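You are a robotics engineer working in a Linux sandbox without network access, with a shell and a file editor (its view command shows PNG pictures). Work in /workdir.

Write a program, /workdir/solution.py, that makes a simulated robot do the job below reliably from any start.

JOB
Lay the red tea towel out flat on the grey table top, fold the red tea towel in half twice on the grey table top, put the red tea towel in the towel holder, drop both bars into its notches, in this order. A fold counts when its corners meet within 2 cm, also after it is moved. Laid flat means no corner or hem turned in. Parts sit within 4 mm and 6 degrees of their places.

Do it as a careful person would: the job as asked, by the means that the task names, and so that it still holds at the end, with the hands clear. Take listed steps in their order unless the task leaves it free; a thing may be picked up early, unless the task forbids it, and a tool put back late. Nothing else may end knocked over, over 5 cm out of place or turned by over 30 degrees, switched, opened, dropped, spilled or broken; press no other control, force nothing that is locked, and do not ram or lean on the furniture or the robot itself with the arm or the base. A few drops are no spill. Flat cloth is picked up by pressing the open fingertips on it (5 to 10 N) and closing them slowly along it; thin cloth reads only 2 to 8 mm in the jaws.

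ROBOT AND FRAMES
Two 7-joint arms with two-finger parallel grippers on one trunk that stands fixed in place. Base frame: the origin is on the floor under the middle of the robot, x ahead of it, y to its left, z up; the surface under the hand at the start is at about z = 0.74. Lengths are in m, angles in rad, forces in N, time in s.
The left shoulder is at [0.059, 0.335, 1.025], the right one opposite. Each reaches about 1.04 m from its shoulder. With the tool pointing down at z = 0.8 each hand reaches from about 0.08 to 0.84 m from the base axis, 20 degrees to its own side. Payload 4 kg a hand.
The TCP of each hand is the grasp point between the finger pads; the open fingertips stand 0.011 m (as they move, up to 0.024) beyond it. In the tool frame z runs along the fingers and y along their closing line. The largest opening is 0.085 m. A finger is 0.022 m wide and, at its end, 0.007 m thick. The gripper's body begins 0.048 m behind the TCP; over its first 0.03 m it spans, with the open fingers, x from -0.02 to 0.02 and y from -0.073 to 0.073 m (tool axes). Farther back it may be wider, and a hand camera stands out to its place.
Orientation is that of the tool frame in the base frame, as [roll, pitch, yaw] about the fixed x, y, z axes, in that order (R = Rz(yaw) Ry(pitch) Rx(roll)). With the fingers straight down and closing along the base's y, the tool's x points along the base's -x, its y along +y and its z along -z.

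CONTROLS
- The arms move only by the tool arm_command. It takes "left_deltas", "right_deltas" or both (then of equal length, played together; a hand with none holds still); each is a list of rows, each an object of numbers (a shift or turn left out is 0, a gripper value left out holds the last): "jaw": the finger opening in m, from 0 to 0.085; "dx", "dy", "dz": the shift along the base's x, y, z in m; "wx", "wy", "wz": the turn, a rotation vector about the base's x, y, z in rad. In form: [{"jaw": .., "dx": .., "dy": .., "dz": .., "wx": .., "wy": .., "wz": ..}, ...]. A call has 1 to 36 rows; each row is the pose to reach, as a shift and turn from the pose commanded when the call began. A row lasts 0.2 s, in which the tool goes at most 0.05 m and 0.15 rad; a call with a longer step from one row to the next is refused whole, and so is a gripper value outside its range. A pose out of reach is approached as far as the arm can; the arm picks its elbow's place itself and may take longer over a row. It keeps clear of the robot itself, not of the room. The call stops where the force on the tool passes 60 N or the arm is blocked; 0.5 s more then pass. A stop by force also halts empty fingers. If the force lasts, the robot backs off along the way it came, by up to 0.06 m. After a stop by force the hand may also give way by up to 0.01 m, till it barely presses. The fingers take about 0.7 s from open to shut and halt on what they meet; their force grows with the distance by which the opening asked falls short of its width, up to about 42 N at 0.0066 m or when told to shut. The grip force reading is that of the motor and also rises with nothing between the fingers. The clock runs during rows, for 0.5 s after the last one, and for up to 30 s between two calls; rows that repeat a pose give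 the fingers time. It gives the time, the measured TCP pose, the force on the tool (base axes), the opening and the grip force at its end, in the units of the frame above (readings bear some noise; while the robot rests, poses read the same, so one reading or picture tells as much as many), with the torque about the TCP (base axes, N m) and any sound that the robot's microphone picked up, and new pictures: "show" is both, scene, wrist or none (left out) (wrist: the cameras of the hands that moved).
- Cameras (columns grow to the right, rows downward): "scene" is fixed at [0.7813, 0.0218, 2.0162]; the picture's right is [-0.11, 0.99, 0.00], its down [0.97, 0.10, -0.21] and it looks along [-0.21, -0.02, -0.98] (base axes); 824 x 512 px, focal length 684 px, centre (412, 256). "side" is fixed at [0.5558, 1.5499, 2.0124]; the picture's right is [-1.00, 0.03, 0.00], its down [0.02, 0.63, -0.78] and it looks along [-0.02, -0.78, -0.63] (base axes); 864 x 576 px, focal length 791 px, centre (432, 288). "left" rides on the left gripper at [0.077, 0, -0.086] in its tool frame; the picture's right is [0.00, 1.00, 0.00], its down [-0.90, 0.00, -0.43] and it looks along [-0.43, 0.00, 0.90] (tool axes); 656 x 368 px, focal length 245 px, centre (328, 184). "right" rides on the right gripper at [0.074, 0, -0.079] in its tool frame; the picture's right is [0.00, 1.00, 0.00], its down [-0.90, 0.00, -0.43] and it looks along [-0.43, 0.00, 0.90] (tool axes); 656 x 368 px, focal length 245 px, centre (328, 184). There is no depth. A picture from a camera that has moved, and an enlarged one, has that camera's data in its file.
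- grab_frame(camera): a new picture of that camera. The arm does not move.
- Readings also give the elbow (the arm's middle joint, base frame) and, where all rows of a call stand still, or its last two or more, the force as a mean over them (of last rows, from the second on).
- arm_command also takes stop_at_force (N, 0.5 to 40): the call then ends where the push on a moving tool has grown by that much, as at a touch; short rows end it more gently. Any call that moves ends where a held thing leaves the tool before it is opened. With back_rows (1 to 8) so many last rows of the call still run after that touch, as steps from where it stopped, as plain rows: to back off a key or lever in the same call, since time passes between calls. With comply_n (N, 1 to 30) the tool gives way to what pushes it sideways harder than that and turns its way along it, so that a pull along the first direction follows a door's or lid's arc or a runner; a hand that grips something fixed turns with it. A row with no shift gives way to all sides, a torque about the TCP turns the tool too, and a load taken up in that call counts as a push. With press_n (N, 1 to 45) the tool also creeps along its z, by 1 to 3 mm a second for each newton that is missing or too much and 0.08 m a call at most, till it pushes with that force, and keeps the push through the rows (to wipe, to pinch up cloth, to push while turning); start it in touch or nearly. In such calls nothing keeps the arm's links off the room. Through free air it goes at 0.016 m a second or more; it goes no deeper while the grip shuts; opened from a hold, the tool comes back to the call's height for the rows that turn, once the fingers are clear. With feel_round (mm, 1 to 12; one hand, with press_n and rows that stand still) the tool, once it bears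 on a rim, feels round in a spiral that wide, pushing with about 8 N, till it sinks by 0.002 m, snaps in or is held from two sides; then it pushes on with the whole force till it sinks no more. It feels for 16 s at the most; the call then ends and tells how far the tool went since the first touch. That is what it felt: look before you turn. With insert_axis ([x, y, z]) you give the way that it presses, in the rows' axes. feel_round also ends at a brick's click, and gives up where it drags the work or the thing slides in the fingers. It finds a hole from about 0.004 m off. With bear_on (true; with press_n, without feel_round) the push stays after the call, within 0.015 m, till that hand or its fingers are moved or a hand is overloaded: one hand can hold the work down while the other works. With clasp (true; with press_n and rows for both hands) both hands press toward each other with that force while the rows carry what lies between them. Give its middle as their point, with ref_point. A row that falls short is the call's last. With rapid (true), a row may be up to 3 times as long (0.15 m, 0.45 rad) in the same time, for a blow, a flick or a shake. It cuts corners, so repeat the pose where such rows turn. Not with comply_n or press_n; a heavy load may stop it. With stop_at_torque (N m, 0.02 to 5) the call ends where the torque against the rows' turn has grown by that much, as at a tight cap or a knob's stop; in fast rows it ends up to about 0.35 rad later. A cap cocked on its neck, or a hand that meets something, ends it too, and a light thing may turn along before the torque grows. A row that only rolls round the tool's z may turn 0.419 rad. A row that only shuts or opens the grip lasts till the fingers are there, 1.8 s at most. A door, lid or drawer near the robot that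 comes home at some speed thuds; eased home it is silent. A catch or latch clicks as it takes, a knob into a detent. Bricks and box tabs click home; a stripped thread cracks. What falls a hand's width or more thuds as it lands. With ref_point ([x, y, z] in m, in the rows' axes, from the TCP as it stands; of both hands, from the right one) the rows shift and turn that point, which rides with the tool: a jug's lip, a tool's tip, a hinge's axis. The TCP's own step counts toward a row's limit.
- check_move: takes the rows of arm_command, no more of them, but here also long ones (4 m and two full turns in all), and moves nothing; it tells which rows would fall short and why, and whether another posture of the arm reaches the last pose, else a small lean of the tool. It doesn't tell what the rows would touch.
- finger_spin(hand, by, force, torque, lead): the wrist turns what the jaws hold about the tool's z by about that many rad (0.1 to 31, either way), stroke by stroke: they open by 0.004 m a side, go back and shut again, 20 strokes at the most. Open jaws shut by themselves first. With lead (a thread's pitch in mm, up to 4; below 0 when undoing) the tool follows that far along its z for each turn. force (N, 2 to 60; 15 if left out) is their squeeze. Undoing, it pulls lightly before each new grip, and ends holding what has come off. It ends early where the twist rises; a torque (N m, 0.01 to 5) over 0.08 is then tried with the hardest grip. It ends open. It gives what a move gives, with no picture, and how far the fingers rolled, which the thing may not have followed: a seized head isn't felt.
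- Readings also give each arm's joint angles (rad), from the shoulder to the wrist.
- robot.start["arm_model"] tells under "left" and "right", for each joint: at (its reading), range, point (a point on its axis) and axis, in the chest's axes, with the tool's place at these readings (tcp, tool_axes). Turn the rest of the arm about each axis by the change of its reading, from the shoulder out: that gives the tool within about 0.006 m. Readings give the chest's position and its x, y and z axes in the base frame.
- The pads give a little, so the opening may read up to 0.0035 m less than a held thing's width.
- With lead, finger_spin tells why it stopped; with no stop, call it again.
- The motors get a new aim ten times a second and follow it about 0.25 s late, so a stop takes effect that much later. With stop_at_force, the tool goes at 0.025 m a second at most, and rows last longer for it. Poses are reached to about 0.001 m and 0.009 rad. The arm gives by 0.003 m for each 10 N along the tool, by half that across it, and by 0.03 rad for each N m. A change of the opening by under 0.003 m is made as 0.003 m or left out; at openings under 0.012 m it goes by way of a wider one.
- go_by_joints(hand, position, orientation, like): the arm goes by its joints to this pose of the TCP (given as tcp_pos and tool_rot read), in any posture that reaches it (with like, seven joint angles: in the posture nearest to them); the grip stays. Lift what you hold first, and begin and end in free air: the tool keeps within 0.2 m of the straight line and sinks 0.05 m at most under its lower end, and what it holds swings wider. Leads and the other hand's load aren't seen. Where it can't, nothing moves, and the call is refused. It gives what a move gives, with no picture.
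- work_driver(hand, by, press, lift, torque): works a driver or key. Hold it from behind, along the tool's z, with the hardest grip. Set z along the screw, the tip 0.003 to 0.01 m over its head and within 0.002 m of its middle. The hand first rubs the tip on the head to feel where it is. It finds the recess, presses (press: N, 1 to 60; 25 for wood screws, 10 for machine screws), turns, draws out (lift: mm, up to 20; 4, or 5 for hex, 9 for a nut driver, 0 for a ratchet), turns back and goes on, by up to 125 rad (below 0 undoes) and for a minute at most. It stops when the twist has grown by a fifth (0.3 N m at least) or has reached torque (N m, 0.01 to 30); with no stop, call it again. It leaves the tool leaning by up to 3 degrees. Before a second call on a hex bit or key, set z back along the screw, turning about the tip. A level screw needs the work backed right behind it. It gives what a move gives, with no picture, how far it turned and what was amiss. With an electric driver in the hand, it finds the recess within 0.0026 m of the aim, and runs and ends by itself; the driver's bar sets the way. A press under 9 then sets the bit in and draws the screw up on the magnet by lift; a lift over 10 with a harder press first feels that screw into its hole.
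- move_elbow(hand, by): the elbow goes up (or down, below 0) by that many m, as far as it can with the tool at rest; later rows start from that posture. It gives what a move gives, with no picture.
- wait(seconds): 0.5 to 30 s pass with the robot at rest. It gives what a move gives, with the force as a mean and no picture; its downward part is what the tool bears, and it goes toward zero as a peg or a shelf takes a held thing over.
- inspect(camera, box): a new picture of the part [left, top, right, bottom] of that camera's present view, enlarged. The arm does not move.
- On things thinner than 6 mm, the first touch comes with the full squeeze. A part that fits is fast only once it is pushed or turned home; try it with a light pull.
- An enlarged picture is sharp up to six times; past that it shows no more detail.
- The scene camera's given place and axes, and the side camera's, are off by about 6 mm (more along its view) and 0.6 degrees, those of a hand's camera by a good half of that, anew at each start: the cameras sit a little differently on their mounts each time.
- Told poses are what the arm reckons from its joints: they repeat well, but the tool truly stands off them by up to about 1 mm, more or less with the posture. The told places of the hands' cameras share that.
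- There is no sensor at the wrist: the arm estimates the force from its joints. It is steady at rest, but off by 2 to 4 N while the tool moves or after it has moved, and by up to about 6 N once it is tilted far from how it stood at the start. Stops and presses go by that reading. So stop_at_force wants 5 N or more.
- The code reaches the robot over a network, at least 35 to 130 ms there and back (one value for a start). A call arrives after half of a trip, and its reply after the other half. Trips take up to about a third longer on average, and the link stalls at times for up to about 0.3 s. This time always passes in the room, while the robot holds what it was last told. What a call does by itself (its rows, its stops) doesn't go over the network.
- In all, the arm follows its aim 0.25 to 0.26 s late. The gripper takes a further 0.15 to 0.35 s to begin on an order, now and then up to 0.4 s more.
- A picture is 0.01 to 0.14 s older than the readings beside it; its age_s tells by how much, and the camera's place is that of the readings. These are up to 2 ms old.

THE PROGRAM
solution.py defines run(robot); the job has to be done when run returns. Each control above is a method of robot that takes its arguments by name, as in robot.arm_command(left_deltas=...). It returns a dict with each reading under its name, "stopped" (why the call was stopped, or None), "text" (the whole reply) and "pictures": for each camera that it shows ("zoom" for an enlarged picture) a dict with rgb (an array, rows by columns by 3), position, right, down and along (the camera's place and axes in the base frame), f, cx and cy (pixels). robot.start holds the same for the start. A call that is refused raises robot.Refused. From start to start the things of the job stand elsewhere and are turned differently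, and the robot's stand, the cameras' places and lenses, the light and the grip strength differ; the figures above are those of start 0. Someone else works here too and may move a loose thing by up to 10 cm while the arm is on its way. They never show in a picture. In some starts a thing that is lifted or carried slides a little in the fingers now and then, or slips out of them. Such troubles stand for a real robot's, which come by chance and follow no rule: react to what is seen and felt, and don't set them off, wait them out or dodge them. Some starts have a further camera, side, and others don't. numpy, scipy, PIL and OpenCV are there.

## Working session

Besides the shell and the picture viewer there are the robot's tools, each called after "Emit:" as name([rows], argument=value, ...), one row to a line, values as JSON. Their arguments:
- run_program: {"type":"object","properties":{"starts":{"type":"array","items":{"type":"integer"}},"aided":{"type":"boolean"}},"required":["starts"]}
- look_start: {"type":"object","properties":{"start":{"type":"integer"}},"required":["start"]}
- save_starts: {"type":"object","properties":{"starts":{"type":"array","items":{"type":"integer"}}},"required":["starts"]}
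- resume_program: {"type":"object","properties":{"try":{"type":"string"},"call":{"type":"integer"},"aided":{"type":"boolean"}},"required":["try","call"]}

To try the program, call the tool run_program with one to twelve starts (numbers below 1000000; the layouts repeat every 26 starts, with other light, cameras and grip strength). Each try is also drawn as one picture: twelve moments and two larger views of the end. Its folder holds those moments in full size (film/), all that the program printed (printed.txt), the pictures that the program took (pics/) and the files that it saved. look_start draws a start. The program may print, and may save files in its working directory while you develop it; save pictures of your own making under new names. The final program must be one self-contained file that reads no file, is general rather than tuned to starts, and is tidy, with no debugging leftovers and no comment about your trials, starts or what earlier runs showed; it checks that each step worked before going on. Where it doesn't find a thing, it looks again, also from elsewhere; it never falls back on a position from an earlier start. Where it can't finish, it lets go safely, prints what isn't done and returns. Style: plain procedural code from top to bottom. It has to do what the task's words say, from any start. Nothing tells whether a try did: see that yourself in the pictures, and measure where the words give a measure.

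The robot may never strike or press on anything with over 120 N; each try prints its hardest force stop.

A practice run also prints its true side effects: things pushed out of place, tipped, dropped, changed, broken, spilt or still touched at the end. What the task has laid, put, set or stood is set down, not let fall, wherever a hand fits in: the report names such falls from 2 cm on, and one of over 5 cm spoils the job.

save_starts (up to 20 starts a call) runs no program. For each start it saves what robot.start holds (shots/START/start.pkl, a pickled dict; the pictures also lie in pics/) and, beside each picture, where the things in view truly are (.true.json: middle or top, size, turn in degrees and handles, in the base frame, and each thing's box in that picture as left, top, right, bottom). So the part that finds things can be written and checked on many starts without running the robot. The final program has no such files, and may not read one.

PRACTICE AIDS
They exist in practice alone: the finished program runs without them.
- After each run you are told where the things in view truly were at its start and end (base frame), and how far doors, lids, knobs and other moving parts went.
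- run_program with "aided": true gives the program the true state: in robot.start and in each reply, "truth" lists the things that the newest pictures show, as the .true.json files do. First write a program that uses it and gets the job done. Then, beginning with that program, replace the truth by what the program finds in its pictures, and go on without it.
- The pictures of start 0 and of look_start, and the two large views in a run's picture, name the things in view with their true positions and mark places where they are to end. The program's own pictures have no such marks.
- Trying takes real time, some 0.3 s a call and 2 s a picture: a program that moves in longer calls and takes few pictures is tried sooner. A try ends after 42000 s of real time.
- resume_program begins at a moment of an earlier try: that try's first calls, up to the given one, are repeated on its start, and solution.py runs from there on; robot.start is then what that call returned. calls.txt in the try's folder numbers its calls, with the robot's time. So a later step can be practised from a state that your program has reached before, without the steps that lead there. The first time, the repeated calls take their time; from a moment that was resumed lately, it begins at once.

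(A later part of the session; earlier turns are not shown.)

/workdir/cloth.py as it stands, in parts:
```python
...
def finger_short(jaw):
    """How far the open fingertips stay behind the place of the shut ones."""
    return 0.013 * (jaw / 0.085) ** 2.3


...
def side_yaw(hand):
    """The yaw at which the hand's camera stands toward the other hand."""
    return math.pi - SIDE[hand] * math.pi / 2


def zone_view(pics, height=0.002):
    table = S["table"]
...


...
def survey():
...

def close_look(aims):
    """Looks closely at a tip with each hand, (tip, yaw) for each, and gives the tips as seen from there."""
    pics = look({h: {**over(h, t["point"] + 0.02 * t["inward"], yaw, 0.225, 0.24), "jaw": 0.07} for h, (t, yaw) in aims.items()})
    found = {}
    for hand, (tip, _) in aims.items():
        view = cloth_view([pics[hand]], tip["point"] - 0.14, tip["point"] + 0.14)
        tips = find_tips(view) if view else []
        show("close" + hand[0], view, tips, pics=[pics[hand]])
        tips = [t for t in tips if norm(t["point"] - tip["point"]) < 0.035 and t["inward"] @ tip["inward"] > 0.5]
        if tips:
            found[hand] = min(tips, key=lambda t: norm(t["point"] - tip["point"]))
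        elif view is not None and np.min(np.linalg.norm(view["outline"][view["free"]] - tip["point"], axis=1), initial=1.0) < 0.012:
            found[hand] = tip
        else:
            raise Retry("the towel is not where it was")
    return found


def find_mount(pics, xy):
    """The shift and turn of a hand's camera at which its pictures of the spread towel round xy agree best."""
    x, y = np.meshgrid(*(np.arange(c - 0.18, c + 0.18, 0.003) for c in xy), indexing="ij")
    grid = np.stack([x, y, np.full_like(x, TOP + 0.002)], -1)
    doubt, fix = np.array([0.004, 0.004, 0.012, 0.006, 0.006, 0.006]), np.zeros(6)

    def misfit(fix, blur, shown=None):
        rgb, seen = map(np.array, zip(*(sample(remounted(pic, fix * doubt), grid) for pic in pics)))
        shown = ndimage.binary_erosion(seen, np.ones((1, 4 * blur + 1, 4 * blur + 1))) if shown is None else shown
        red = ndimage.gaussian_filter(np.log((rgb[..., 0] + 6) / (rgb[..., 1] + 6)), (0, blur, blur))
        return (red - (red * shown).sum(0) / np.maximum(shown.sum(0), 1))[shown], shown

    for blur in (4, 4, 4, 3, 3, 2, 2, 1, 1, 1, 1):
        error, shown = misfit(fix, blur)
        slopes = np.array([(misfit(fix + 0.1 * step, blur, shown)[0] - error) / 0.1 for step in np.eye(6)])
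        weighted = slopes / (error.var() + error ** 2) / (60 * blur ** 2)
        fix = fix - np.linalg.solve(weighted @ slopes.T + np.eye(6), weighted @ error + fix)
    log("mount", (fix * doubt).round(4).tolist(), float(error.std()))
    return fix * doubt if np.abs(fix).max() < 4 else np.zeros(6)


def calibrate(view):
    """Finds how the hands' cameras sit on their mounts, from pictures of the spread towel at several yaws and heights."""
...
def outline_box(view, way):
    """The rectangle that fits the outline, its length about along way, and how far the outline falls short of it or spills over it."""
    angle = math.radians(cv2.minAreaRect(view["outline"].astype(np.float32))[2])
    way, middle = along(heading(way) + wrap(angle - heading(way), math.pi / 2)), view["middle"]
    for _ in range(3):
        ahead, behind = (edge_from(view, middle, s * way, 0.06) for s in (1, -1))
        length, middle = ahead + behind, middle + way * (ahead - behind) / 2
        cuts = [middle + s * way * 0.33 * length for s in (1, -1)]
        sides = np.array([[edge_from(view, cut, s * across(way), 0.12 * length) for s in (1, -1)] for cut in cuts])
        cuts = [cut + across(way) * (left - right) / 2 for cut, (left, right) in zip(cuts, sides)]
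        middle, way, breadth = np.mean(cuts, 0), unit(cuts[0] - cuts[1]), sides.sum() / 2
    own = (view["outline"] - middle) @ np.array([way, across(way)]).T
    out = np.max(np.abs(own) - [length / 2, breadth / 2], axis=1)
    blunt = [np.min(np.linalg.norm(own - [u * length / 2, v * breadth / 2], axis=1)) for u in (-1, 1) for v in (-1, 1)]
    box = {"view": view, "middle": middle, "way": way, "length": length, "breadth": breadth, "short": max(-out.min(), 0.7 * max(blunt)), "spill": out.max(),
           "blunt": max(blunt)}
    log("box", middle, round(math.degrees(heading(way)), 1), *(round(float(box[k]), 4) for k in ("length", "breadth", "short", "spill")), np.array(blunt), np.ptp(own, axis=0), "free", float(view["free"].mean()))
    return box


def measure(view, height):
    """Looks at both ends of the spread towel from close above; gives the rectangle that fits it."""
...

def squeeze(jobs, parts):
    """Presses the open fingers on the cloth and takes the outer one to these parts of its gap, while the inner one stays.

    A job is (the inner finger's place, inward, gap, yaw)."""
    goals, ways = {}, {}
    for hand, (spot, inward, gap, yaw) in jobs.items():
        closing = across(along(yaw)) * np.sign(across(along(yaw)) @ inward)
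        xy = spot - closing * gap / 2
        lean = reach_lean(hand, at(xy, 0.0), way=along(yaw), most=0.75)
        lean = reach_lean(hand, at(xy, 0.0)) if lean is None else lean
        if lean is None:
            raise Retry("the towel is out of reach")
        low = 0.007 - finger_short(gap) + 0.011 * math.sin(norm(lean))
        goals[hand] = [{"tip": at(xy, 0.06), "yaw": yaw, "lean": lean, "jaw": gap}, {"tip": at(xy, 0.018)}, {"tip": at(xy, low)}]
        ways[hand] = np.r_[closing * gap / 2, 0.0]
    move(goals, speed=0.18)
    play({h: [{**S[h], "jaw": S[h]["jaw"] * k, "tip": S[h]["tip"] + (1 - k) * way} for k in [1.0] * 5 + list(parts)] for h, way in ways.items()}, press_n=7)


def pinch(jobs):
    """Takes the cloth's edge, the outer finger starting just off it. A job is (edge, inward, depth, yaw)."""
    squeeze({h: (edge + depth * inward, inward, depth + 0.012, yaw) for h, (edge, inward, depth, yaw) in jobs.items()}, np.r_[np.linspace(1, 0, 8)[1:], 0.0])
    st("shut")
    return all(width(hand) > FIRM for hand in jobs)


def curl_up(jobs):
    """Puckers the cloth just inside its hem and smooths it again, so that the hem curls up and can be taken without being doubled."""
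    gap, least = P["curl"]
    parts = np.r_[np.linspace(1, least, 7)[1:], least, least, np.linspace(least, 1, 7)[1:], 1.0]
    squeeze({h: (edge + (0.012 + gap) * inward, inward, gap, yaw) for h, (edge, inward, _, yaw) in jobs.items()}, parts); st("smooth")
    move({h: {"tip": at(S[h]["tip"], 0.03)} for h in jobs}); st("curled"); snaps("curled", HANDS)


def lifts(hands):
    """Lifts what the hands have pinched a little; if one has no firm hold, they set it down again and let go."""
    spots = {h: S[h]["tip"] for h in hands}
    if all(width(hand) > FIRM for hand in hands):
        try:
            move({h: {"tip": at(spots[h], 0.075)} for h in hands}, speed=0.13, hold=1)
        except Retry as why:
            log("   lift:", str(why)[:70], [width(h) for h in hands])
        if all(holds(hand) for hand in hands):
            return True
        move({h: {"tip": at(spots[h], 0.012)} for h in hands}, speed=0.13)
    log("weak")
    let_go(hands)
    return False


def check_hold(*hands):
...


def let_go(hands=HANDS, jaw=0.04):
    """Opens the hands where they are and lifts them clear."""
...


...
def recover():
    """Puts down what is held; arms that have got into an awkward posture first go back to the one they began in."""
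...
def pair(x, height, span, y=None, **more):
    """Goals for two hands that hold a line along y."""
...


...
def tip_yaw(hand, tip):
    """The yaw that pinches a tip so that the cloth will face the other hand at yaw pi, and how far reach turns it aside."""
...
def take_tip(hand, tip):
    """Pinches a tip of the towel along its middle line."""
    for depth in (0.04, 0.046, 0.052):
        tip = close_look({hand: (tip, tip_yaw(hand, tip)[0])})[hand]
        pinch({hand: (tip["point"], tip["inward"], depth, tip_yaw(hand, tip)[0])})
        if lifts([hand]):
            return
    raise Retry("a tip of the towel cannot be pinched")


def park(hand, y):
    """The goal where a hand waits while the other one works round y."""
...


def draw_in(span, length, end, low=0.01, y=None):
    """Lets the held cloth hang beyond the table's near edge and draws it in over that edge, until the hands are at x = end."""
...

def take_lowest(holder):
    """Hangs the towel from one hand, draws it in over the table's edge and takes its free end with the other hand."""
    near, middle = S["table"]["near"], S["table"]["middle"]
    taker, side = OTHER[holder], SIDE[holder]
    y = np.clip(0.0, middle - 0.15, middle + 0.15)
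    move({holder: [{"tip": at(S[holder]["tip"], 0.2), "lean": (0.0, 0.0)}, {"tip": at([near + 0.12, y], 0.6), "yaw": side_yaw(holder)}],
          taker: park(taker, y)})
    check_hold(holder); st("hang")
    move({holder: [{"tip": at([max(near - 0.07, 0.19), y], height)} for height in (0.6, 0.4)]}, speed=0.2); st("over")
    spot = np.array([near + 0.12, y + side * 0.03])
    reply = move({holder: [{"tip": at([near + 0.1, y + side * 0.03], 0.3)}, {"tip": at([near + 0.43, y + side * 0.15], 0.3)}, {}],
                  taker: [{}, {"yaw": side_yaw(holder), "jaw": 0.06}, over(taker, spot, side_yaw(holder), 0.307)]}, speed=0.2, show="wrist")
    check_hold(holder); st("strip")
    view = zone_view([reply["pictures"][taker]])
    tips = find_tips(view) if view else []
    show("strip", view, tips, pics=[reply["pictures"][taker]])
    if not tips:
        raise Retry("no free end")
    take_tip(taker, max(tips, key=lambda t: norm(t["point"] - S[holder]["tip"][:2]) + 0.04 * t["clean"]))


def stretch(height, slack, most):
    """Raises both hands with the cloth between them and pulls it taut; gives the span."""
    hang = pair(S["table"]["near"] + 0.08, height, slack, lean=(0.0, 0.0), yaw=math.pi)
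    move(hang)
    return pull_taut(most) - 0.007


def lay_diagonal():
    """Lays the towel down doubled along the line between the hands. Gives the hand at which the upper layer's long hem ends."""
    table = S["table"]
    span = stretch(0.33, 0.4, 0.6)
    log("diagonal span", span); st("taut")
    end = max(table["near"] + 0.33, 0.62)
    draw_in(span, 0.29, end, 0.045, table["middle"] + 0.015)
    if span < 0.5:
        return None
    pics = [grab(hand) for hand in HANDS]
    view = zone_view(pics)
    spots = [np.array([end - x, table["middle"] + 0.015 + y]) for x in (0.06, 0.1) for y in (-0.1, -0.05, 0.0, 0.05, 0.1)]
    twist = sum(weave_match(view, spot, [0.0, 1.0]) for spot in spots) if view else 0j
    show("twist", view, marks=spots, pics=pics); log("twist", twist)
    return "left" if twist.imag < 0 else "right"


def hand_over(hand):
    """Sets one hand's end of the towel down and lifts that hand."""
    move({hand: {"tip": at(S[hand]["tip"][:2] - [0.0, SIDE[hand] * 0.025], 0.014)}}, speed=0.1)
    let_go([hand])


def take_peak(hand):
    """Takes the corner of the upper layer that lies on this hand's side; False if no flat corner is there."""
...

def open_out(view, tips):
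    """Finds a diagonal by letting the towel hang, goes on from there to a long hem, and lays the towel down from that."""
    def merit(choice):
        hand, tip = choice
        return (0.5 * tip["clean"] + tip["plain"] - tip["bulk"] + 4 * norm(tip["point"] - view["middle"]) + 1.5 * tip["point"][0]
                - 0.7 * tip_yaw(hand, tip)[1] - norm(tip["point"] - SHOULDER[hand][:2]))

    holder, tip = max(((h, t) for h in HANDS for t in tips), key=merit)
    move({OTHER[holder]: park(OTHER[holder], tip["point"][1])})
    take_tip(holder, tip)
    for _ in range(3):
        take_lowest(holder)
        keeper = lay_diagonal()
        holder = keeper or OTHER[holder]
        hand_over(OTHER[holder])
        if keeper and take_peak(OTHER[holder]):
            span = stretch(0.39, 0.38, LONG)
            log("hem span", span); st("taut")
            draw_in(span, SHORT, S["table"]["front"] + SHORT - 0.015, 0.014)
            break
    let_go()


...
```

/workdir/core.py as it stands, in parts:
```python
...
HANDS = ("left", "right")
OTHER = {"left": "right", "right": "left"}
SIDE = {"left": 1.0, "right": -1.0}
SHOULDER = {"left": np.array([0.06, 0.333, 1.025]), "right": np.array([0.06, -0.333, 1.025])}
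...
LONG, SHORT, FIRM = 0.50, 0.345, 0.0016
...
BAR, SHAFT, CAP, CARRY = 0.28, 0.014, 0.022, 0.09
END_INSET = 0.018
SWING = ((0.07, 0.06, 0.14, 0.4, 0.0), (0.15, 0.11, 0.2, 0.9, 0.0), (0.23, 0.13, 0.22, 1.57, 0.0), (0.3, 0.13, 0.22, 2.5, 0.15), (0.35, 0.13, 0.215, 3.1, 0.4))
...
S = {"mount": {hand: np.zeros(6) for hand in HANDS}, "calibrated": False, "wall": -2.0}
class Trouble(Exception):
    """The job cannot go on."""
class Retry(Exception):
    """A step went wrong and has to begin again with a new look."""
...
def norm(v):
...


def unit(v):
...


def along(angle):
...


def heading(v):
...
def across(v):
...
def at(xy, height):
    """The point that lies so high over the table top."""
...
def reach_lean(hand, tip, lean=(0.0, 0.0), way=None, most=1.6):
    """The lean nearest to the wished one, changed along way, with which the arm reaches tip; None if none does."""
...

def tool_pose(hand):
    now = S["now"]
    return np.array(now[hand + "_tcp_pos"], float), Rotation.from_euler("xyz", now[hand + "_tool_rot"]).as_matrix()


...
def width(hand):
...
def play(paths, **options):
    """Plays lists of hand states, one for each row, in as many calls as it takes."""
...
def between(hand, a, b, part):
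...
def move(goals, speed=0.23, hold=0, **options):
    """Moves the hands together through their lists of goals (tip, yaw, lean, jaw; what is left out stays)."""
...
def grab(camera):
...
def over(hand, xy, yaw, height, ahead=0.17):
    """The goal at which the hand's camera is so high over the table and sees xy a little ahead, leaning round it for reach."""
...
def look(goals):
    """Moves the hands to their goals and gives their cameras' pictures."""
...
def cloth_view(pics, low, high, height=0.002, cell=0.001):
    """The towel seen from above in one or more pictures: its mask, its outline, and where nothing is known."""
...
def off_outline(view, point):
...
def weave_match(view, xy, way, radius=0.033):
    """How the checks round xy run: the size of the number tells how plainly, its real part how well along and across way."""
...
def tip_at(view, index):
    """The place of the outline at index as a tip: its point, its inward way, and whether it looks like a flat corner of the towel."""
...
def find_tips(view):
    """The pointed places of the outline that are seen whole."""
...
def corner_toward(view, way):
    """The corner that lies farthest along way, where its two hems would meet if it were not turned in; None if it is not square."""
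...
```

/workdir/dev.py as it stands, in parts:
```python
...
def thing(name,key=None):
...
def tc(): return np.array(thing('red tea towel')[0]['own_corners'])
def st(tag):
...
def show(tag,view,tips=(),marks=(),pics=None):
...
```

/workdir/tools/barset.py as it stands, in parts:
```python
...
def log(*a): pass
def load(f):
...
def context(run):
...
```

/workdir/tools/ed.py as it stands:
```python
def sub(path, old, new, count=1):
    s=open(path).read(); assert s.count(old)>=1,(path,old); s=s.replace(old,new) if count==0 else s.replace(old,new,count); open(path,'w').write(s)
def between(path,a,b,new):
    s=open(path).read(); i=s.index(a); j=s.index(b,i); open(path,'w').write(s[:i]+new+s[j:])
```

```bash
cd /workdir; python3 - <<'E'
exec(open('tools/ed.py').read())
between('cloth.py','def close_look(aims):','def find_mount','''def tip_again(view, tip):
    """The tip as a closer view shows it: the like tip nearest to it, or else the outline's end in its direction."""
    tips = [t for t in find_tips(view) if norm(t["point"] - tip["point"]) < 0.035 and t["inward"] @ tip["inward"] > 0.5]
    if tips:
        return min(tips, key=lambda t: norm(t["point"] - tip["point"]))
    offsets = view["outline"] - tip["point"]
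    close = view["free"] & (np.linalg.norm(offsets, axis=1) < 0.06)
    index = np.argmin(offsets @ tip["inward"] + 0.3 * np.abs(offsets @ across(tip["inward"])) + ~close)
    return {**tip, "point": view["outline"][index]} if close.any() else None


def corner_again(view, corner):
    """The corner as a closer view shows it."""
    tips = [t for t in find_tips(view) if t["clean"]] + [corner_toward(view, -corner["inward"])]
    return next((t for t in tips if t and norm(t["point"] - corner["point"]) < 0.03), corner if off_outline(view, corner["point"]) < corner["blunt"] + 0.008 else None)


def close_look(aims, find):
    """Looks closely at a tip with each hand, (tip, yaw) for each, and gives the tips as they are found from there."""
    pics = look({h: {**over(h, t["point"] + 0.02 * t["inward"], yaw, 0.225, 0.24), "jaw": 0.07} for h, (t, yaw) in aims.items()})
    found = {}
    for hand, (tip, _) in aims.items():
        view = cloth_view([pics[hand]], tip["point"] - 0.14, tip["point"] + 0.14)
        found[hand] = view and find(view, tip)
        show("close" + hand[0], view, marks=[tip["point"]] + ([found[hand]["point"]] if found[hand] else []), pics=[pics[hand]])
        if not found[hand]:
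            raise Retry("the towel is not where it was")
    return found


''')
between('cloth.py','def squeeze(jobs, parts):','def lifts(hands)','''def pinch(jobs):
    """Takes the cloth's edge: the inner finger stays pressed on the cloth, and the outer one comes in from just off it.

    A job is (edge, inward, depth, yaw)."""
    goals, ways = {}, {}
    for hand, (edge, inward, depth, yaw) in jobs.items():
        closing, gap = across(along(yaw)) * np.sign(across(along(yaw)) @ inward), depth + 0.012
        xy = edge + depth * inward - closing * gap / 2
        lean = reach_lean(hand, at(xy, 0.0), way=along(yaw), most=0.75)
        lean = reach_lean(hand, at(xy, 0.0)) if lean is None else lean
        if lean is None:
            raise Retry("the towel is out of reach")
        low = 0.007 - finger_short(gap) + 0.011 * math.sin(norm(lean))
        goals[hand] = [{"tip": at(xy, 0.06), "yaw": yaw, "lean": lean, "jaw": gap}, {"tip": at(xy, 0.018)}, {"tip": at(xy, low)}]
        ways[hand] = np.r_[closing * gap / 2, 0.0]
    move(goals, speed=0.18)
    parts = np.r_[np.ones(4), np.linspace(1, 0, 8), 0.0]
    play({h: [{**S[h], "jaw": S[h]["jaw"] * k, "tip": S[h]["tip"] + (1 - k) * way} for k in parts] for h, way in ways.items()}, press_n=7)
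    st("shut")
    return all(width(hand) > FIRM for hand in jobs)


''')
sub('cloth.py','tip = close_look({hand: (tip, tip_yaw(hand, tip)[0])})[hand]','tip = close_look({hand: (tip, tip_yaw(hand, tip)[0])}, tip_again)[hand]')
between('cloth.py','def take_lowest(holder):','def stretch(','''def free_end(pic, held):
    """The tip of a strip of towel that lies farthest from where it is held; None if the picture does not show that end."""
    view = zone_view([pic])
    if view is None:
        return None
    tips = find_tips(view)
    show("strip", view, tips, pics=[pic])
    far = np.linalg.norm(view["outline"] - held, axis=1) * (view["outline"][:, 0] < held[0])
    tips = [t for t in tips if t["point"][0] < held[0] and norm(t["point"] - held) > far.max() - 0.05]
    if not tips and view["free"][(far.argmax() + np.arange(-12, 13)) % len(far)].all():
        tips = [tip_at(view, far.argmax())]
    return max(tips, key=lambda t: norm(t["point"] - held) + 0.04 * t["clean"], default=None)


def take_lowest(holder):
    """Hangs the towel from one hand, draws it in over the table's edge and takes its free end with the other hand."""
    near, middle = S["table"]["near"], S["table"]["middle"]
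    taker, side = OTHER[holder], SIDE[holder]
    y = np.clip(0.0, middle - 0.15, middle + 0.15)
    move({holder: [{"tip": at(S[holder]["tip"], 0.2), "lean": (0.0, 0.0)}, {"tip": at([near + 0.12, y], 0.6), "yaw": side_yaw(holder)}],
          taker: park(taker, y)})
    check_hold(holder); st("hang")
    move({holder: [{"tip": at([max(near - 0.07, 0.19), y], height)} for height in (0.6, 0.4)]}, speed=0.2); st("over")
    spot = np.array([near + 0.12, y + side * 0.03])
    reply = move({holder: [{"tip": at([near + 0.1, y + side * 0.03], 0.3)}, {"tip": at([near + 0.43, y + side * 0.15], 0.3)}, {}],
                  taker: [{}, {"yaw": side_yaw(holder), "jaw": 0.06}, over(taker, spot, side_yaw(holder), 0.307)]}, speed=0.2, show="wrist")
    check_hold(holder); st("strip")
    tip = free_end(reply["pictures"][taker], S[holder]["tip"][:2])
    if tip is None:
        tip = free_end(look({taker: {**over(taker, spot + [0.08, 0.0], side_yaw(taker), 0.307), "jaw": 0.085}})[taker], S[holder]["tip"][:2])
    if tip is None:
        raise Retry("the towel's free end is not seen")
    take_tip(taker, tip)


''')
between('cloth.py','def lay_diagonal():','def hand_over','''def lay_diagonal():
    """Lays the towel down doubled along the line between the hands. Gives the span, and the hand at which the upper layer's long hem ends."""
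    table = S["table"]
    span = stretch(0.33, 0.4, 0.6)
    log("diagonal span", span); st("taut")
    end = max(table["near"] + 0.33, 0.62)
    draw_in(span, 0.29, end, 0.045, table["middle"] + 0.015)
    pics = [grab(hand) for hand in HANDS]
    view = zone_view(pics)
    spots = [np.array([end - x, table["middle"] + 0.015 + y]) for x in (0.06, 0.1) for y in (-0.1, -0.05, 0.0, 0.05, 0.1)]
    twist = sum(weave_match(view, spot, [0.0, 1.0]) for spot in spots) if view else 0j
    show("twist", view, marks=spots, pics=pics); log("twist", twist)
    return span, "left" if twist.imag < 0 else "right"


''')
s=open('cloth.py').read()
s=s[:s.index('def open_out(view, tips):')]+'''def open_out(view, tried):
    """Finds a diagonal by letting the towel hang, goes on from there to a long hem, and lays the towel down from that."""
    def merit(choice):
        hand, tip = choice
        return (0.5 * tip["clean"] + tip["plain"] - tip["bulk"] + 4 * norm(tip["point"] - view["middle"]) + 1.5 * tip["point"][0]
                - 0.7 * tip_yaw(hand, tip)[1] - norm(tip["point"] - SHOULDER[hand][:2]) - sum(norm(tip["point"] - p) < 0.04 for p in tried))

    tips = find_tips(view) or [tip_at(view, np.argmax(view["outline"] @ along(a))) for a in range(6)]
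    holder, tip = max(((h, t) for h in HANDS for t in tips), key=merit)
    tried.append(tip["point"])
    move({OTHER[holder]: park(OTHER[holder], tip["point"][1])})
    take_tip(holder, tip)
    for _ in range(4):
        take_lowest(holder)
        span, keeper = lay_diagonal()
        diagonal = span > math.hypot(LONG, SHORT) - (0.05 if keeper == holder else 0.1)
        holder = keeper if diagonal else OTHER[holder]
        hand_over(OTHER[holder])
        if diagonal and take_peak(OTHER[holder]):
            span = stretch(0.39, 0.38, LONG)
            log("hem span", span); st("taut")
            draw_in(span, SHORT, S["table"]["front"] + SHORT - 0.015, 0.014)
            break
    let_go()


def hem_corners(view, side):
    """The corners of the near (side -1) or far (side 1) long hem, by hand; None if no such hem lies about along y."""
    ends = {h: corner_toward(view, np.array([side, SIDE[h]])) for h in HANDS}
    if all(ends.values()):
        left, right = (ends[h]["point"] for h in HANDS)
        straight = all(off_outline(view, p) < 0.045 for p in np.linspace(left, right, 12))
        if straight and unit(left - right)[1] > 0.75 and LONG - 0.06 < norm(left - right) < LONG + 0.025:
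            return ends
    return None


def lay_from_hem(ends, deeper):
    """Takes the near hem by its corners, lets the towel hang from it, and draws it in over the table's edge."""
    way = unit(ends["left"]["point"] - ends["right"]["point"])
    yaws = {h: side_yaw(h) + heading(way) - math.pi / 2 for h in HANDS}
    ends = close_look({h: (ends[h], yaws[h]) for h in HANDS}, corner_again)
    pinch({h: (ends[h]["point"] - SIDE[h] * 0.014 * way, -across(way), 0.033 + deeper, yaws[h]) for h in HANDS})
    if not lifts(HANDS):
        return False
    span = norm(S["left"]["tip"] - S["right"]["tip"])
    move({h: {**goal, "yaw": side_yaw(h)} for h, goal in pair(S["table"]["near"] + 0.08, SHORT + 0.04, span - 0.004, lean=(0.0, 0.0)).items()})
    check_hold(*HANDS)
    draw_in(span - 0.002, SHORT, S["table"]["front"] + SHORT - 0.02, 0.008)
    move({h: [{"jaw": 0.04, "tip": S[h]["tip"] + [0.018, 0.0, 0.0]}, {}, {}, {}, {"tip": S[h]["tip"] + [0.055, 0.0, 0.0]}] for h in HANDS}, speed=0.08)
    let_go()
    return True


def fingertip(hand, xy, height):
    """The goal at which the nearly shut fingers end so high over the table."""
    lean = reach_lean(hand, at(xy, 0.0))
    if lean is None:
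        raise Retry("the towel is out of reach")
    return {"tip": at(xy, height + 0.011 * math.sin(norm(lean))), "yaw": math.pi, "lean": lean, "jaw": 0.006}


def smooth(hand, strokes, middle):
    """Holds the towel's middle down with the other hand and strokes outward over its edge, to open what is turned in."""
    holder, spot = OTHER[hand], middle - [0.0, SIDE[hand] * 0.03]
    move({holder: [fingertip(holder, spot, 0.15), fingertip(holder, spot, 0.15), fingertip(holder, spot, 0.02), fingertip(holder, spot, 0.006)],
          hand: [fingertip(hand, strokes[0][0] + [0.0, SIDE[hand] * 0.06], 0.15), fingertip(hand, strokes[0][0], 0.06)]}, speed=0.2)
    play({holder: [S[holder]] * 5}, press_n=8, bear_on=True); st("pinned")
    for start, end in strokes:
        move({hand: [fingertip(hand, xy, height) for xy, height in ((start, 0.05), (start, 0.012), (start, GLIDE), (end, GLIDE), (end, 0.05))]}, speed=0.12); st("stroked")
    move({h: {"tip": at(S[h]["tip"], 0.15)} for h in HANDS})


def strokes_for(view, hems, whole):
    """The strokes (start, end) for each hand: over the turned-in corners of these hems, or over both whole short hems."""
    strokes = {}
    for hand in HANDS:
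        corners = [hem[hand] for hem in hems if hem]
        strokes[hand] = [(c["point"] + 0.075 * c["inward"], c["point"] - 0.015 * c["inward"]) for c in corners if not c["clean"]]
        if whole and len(corners) == 2:
            far, near = (c["point"] for c in corners)
            outward = SIDE[hand] * across(unit(far - near))
            strokes[hand] += [(p - 0.065 * outward, p + 0.05 * outward) for p in (far + (near - far) * k for k in (0.05, 0.24, 0.5, 0.76, 0.95))]
    return {hand: lines for hand, lines in strokes.items() if lines}


def is_flat(box):
    hems = [hem_corners(box["view"], side) for side in (1, -1)]
    log("blunt", [[round(c["blunt"], 4) for c in hem.values()] for hem in hems if hem])
    return (box["length"] > LONG - 0.016 and box["breadth"] > SHORT + 0.003 and max(box["short"], box["spill"]) < 0.0115
            and all(hem and all(corner["clean"] for corner in hem.values()) for hem in hems))


def lay_flat():
    """Works on the towel until it lies flat with its long hems along y; gives the rectangle that fits it."""
    lays, misses, tried, settled, smoothed = 0, 0, [], False, False
    while time_left():
        try:
            view = survey()
            spread, near = view["area"] / (LONG * SHORT), hem_corners(view, -1)
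            log("spread", spread)
            if spread > 0.8 and not S["calibrated"]:
                calibrate(view)
            elif not near or spread < (0.8 if lays else 0.62) or misses == 3 or lays == 6:
                lays, misses, settled, smoothed = 0, 0, False, False
                open_out(view, tried)
            elif settled and spread > 0.97 and is_flat(box := measure(view, 0.002)):
                return box
            else:
                box, far = outline_box(view, [0.0, 1.0]), hem_corners(view, 1)
                hems = [far, near] if lays and box["breadth"] > SHORT else [near]
                strokes = {} if smoothed else strokes_for(view, hems, lays > 2 or box["length"] < LONG - 0.022)
                log("hems", [[round(c["blunt"], 4) for c in hem.values()] for hem in hems if hem], "strokes", {h: len(v) for h, v in strokes.items()})
                for hand, lines in strokes.items():
                    smooth(hand, lines, view["middle"])
                smoothed = bool(strokes)
                if not strokes:
                    settled = lays > 2 or (lays > 0 and spread > 0.98)
                    lays, misses = (lays + 1, 0) if lay_from_hem(near, 0.004 * misses) else (lays, misses + 1)
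        except Retry as why:
            log("again:", why)
            misses = min(misses + 1, 3)
            recover()
    raise Trouble("the towel does not lie flat")
'''
open('cloth.py','w').write(s)
sub('core.py','END_INSET = 0.018','END_INSET, GLIDE, PATIENCE = 0.018, 0.0038, 800.0')
sub('core.py','''def tool_pose(hand):''','''def time_left():
    return S["now"]["time_s"] < PATIENCE


def tool_pose(hand):''')
sub('cloth.py',''',
           "blunt": max(blunt)}''','}')
E
cat > /tmp/t3.py <<'E'
exec(open('/workdir/tools/barset.py').read())
import sys; sys.path.insert(0,'/workdir/tools')
ims=[]
for run in sorted(glob.glob('/workdir/keep077/*')+glob.glob('/workdir/runs/076*')+glob.glob('/workdir/runs/068*')):
    context(run)
    for f in sorted(glob.glob(run+'/v*_survey.pkl')):
        pics,tr=pickle.load(open(f,'rb')); v=zone_view(pics)
        if v is None or v['area']/(LONG*SHORT)<0.62: continue
        S['truth']=tr
        near,far=hem_corners(v,-1),hem_corners(v,1); c=tc() if thing('red tea towel') else None
        def d(h): return None if not h else [(round(k['blunt']*1000),*(lambda i:(round(norm(c[i,:2]-k['point'])*1000),round((c[i,2]-.74)*1000)))(np.argmin(np.linalg.norm(c[:,:2]-k['point'],axis=1)))) for k in h.values()]
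        print(f.split('/')[-2],f.split('/')[-1][:3],round(v['area']/(LONG*SHORT),2),d(near),d(far))
E
python3 /tmp/t3.py > /tmp/t3.out; wc -l /tmp/t3.out; grep -E "^(077|068)" /tmp/t3.out | sed 's/_start/_/; s/, /,/g' | awk '{printf "%s | ", $0; if (NR%2==0) print ""}'; echo; grep -c "None" /tmp/t3.out; awk '$4=="None"' /tmp/t3.out | cut -c1-24 | tr '\n' ';'
```

```text
242 /tmp/t3.out
077_0 v08 0.95 [(2,1,1),(10,13,16)] [(3,11,3),(4,8,8)] | 077_0 v09 0.96 [(2,1,1),(10,15,16)] [(3,10,3),(4,5,8)] | 
077_0 v12 1.01 [(5,3,1),(4,4,1)] [(5,2,9),(19,18,1)] | 077_0 v15 1.02 [(2,3,1),(8,13,19)] [(1,9,15),(2,6,13)] | 
077_1 v09 0.81 [(4,0,1),(3,33,1)] [(2,31,6),(10,21,43)] | 077_1 v10 0.82 [(4,2,1),(2,33,1)] [(4,28,6),(10,21,43)] | 
077_1 v13 0.95 [(13,15,10),(3,31,3)] [(4,7,15),(11,30,24)] | 077_1 v16 0.89 [(3,2,1),(1,31,1)] [(2,32,10),(2,31,5)] | 
077_1 v19 0.95 [(5,5,7),(1,28,8)] [(3,8,15),(6,29,23)] | 077_1 v23 0.95 [(4,3,1),(2,30,1)] [(13,22,19),(1,31,5)] | 
077_1 v27 0.95 [(4,5,1),(1,29,7)] [(3,7,15),(10,27,24)] | 077_1 v35 0.83 [(4,1,1),(3,34,1)] [(5,14,3),(4,28,28)] | 
077_1 v38 0.95 [(9,9,1),(2,31,3)] [(2,7,15),(10,30,18)] | 077_1 v41 0.95 [(3,2,1),(1,30,1)] [(13,24,11),(1,32,7)] | 
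077_1 v45 0.95 [(5,5,1),(2,28,3)] [(3,7,15),(14,30,17)] | 077_1 v49 0.95 [(3,2,1),(0,31,1)] [(16,27,11),(2,31,8)] | 
077_11 v09 0.87 [(3,4,2),(3,3,1)] [(4,39,3),(8,27,17)] | 077_11 v10 0.88 [(2,3,2),(4,5,1)] [(3,42,3),(9,28,17)] | 
077_11 v13 0.95 [(12,16,1),(5,8,1)] [(1,17,29),(1,20,3)] | 077_11 v16 1.01 [(4,4,1),(5,7,1)] [(12,15,5),(0,4,9)] | 
077_13 v08 0.93 [(3,1,6),(4,8,3)] [(3,16,33),(4,6,1)] | 077_13 v09 0.92 [(3,4,6),(3,4,3)] [(3,20,33),(3,2,1)] | 
077_13 v12 1.03 [(5,8,10),(3,3,1)] [(2,7,13),(1,7,14)] | 077_13 v15 1.02 [(4,4,3),(5,5,1)] [(5,13,19),(1,8,14)] | 
077_14 v08 0.92 [(3,14,5),(12,13,10)] [(1,39,20),(1,33,7)] | 077_14 v09 0.91 [(3,4,5),(10,16,10)] [(1,41,20),(2,32,7)] | 
077_14 v12 1.03 [(3,3,2),(5,5,1)] [(2,6,4),(8,11,2)] | 077_14 v15 1.02 [(1,2,8),(3,4,2)] [(2,6,5),(7,10,2)] | 
077_14 v18 1.04 [(1,2,4),(3,9,10)] [(3,5,1),(1,8,14)] | 077_16 v09 0.86 [(1,3,1),(22,26,15)] [(1,41,17),(4,31,30)] | 
077_16 v10 0.87 [(1,2,1),(22,30,15)] [(0,39,17),(5,26,30)] | 077_16 v17 0.87 [(3,2,5),(4,5,1)] None | 
077_16 v20 1.03 [(5,5,1),(14,20,9)] [(12,12,1),(5,14,16)] | 077_16 v23 1.02 [(4,9,17),(4,5,1)] [(2,4,4),(18,24,8)] | 
077_16 v27 1.03 [(3,4,1),(14,17,10)] [(10,10,1),(5,14,16)] | 077_18 v08 0.79 [(6,10,8),(3,8,1)] None | 
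077_18 v11 1.03 [(12,17,9),(5,9,5)] [(2,12,15),(1,8,16)] | 077_18 v12 1.03 [(11,12,9),(4,6,5)] [(3,10,15),(2,13,16)] | 
077_18 v15 1.03 [(2,3,2),(5,8,2)] [(6,10,13),(3,10,13)] | 077_2 v10 0.81 [(4,8,1),(5,3,1)] None | 
077_2 v11 0.81 [(4,4,1),(5,7,1)] None | 077_2 v14 0.93 [(4,3,7),(12,13,1)] [(1,22,13),(2,5,29)] | 
077_2 v17 1.02 [(4,5,1),(3,4,1)] [(1,7,12),(9,16,18)] | 077_2 v33 0.79 [(5,4,1),(9,10,1)] None | 
077_5 v22 0.91 [(4,5,1),(20,31,16)] [(1,27,9),(1,24,7)] | 077_5 v23 0.92 [(4,4,1),(20,34,16)] [(0,30,9),(7,31,7)] | 
077_5 v26 0.92 [(3,3,1),(20,35,16)] [(0,35,12),(2,22,5)] | 077_5 v29 0.92 [(4,4,1),(20,34,17)] [(1,33,11),(2,18,7)] | 
077_5 v33 0.93 [(4,4,1),(20,36,17)] [(1,33,5),(12,22,15)] | 077_5 v37 0.93 [(4,4,1),(20,35,17)] [(2,36,6),(3,22,10)] | 
077_5 v41 0.94 [(4,4,1),(20,35,17)] [(1,28,11),(1,21,13)] | 077_7 v08 0.88 [(1,4,1),(7,11,13)] [(4,40,7),(1,20,25)] | 
077_7 v09 0.87 [(1,2,1),(7,12,13)] [(4,39,7),(1,18,25)] | 077_7 v12 1.02 [(14,14,9),(5,5,1)] [(1,10,14),(5,8,1)] | 
077_7 v15 1.03 [(3,0,1),(3,6,8)] [(4,6,1),(4,7,7)] | 077_8 v08 0.88 [(4,2,1),(6,11,1)] None | 
077_8 v09 0.88 [(4,4,1),(4,3,1)] None | 077_8 v12 1.02 [(8,10,1),(3,6,7)] [(2,8,17),(6,15,17)] | 
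077_8 v15 1.01 [(3,2,1),(4,4,1)] [(6,13,11),(1,2,1)] | 077_8 v25 0.64 None None | 
077_8 v33 0.93 [(3,2,1),(2,1,1)] [(0,46,12),(10,13,1)] | 077_8 v36 0.94 [(14,17,3),(5,8,9)] [(5,18,7),(1,18,3)] | 
077_8 v39 1.02 [(3,3,1),(4,3,1)] [(14,19,9),(1,5,1)] | 077_8 v43 1.03 [(11,15,3),(2,7,11)] [(1,8,16),(2,9,16)] | 
077_8 v47 1.01 [(3,3,1),(4,3,1)] [(7,14,13),(0,7,1)] | 068_0 v08 0.88 [(2,2,1),(9,12,11)] [(8,18,7),(2,27,29)] | 
068_0 v09 0.88 [(2,1,1),(9,13,11)] [(7,17,7),(2,21,29)] | 068_0 v12 1.02 [(5,3,1),(5,3,1)] [(2,7,16),(5,13,5)] | 
068_0 v15 1.03 [(3,2,1),(7,13,14)] [(2,7,14),(4,11,15)] | 068_10 v09 0.92 [(5,8,1),(4,5,1)] [(6,26,5),(1,28,32)] | 
068_10 v10 0.91 [(4,3,1),(4,5,1)] [(5,22,5),(1,26,32)] | 068_10 v13 0.89 [(1,1,11),(4,5,1)] [(4,23,6),(2,26,32)] | 
068_10 v16 1.01 [(10,11,1),(2,5,1)] [(2,7,13),(9,18,17)] | 068_10 v19 1.01 [(10,12,1),(3,6,1)] [(2,6,11),(3,13,17)] | 
068_10 v22 0.94 [(4,2,1),(5,8,1)] [(6,25,18),(1,23,6)] | 068_10 v26 1.02 [(15,16,4),(2,7,1)] [(0,5,7),(7,16,16)] | 
068_10 v30 1.03 [(3,3,1),(5,8,1)] [(11,13,6),(0,10,16)] | 068_3 v11 0.88 [(15,20,19),(3,1,1)] [(1,14,29),(2,33,3)] | 
068_3 v12 0.88 [(15,22,19),(4,1,1)] [(1,20,29),(2,31,3)] | 068_3 v19 0.86 [(4,6,1),(3,4,1)] [(2,27,3),(4,17,16)] | 
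068_3 v22 1.02 [(13,20,18),(5,3,1)] [(2,11,17),(3,12,18)] | 068_3 v32 0.65 None None | 
068_3 v39 1.0 [(12,17,17),(3,3,6)] [(7,13,10),(28,43,16)] | 068_3 v42 1.02 [(6,7,1),(10,9,1)] [(16,15,1),(6,11,15)] | 
068_4 v17 0.89 [(3,2,1),(5,14,1)] [(2,38,11),(0,36,2)] | 068_4 v18 0.88 [(3,3,1),(4,5,1)] [(1,35,11),(0,31,2)] | 
068_4 v21 1.02 [(5,3,1),(11,10,1)] [(3,12,16),(1,5,1)] | 068_4 v24 1.02 [(4,4,1),(1,4,7)] [(3,13,16),(15,28,16)] | 
068_4 v28 1.03 [(4,4,1),(5,8,1)] [(2,10,15),(4,5,1)] | 068_6 v08 0.89 [(4,11,3),(3,5,2)] [(2,39,6),(4,30,19)] | 
068_6 v09 0.88 [(3,6,3),(3,4,2)] [(2,35,6),(4,32,19)] | 068_6 v12 0.95 [(10,13,7),(7,7,3)] [(5,23,11),(2,23,11)] | 
068_6 v15 0.92 [(8,18,12),(1,5,10)] [(2,23,9),(2,21,7)] | 068_6 v18 0.89 [(3,4,1),(5,6,1)] [(3,24,20),(2,33,8)] | 
068_6 v21 1.02 [(9,18,14),(4,4,7)] [(0,4,10),(1,9,17)] | 068_9 v08 0.86 [(3,4,1),(2,3,1)] None | 
068_9 v09 0.86 [(4,4,1),(3,1,1)] None | 068_9 v12 1.03 [(10,13,1),(7,8,1)] [(1,5,11),(1,11,16)] | 
068_9 v15 1.03 [(2,2,1),(4,6,1)] [(14,25,18),(1,9,12)] | 
23
077_start8 v25 0.64 None;068_start3 v32 0.65 None;076_start15 v34 0.82 Non;
```

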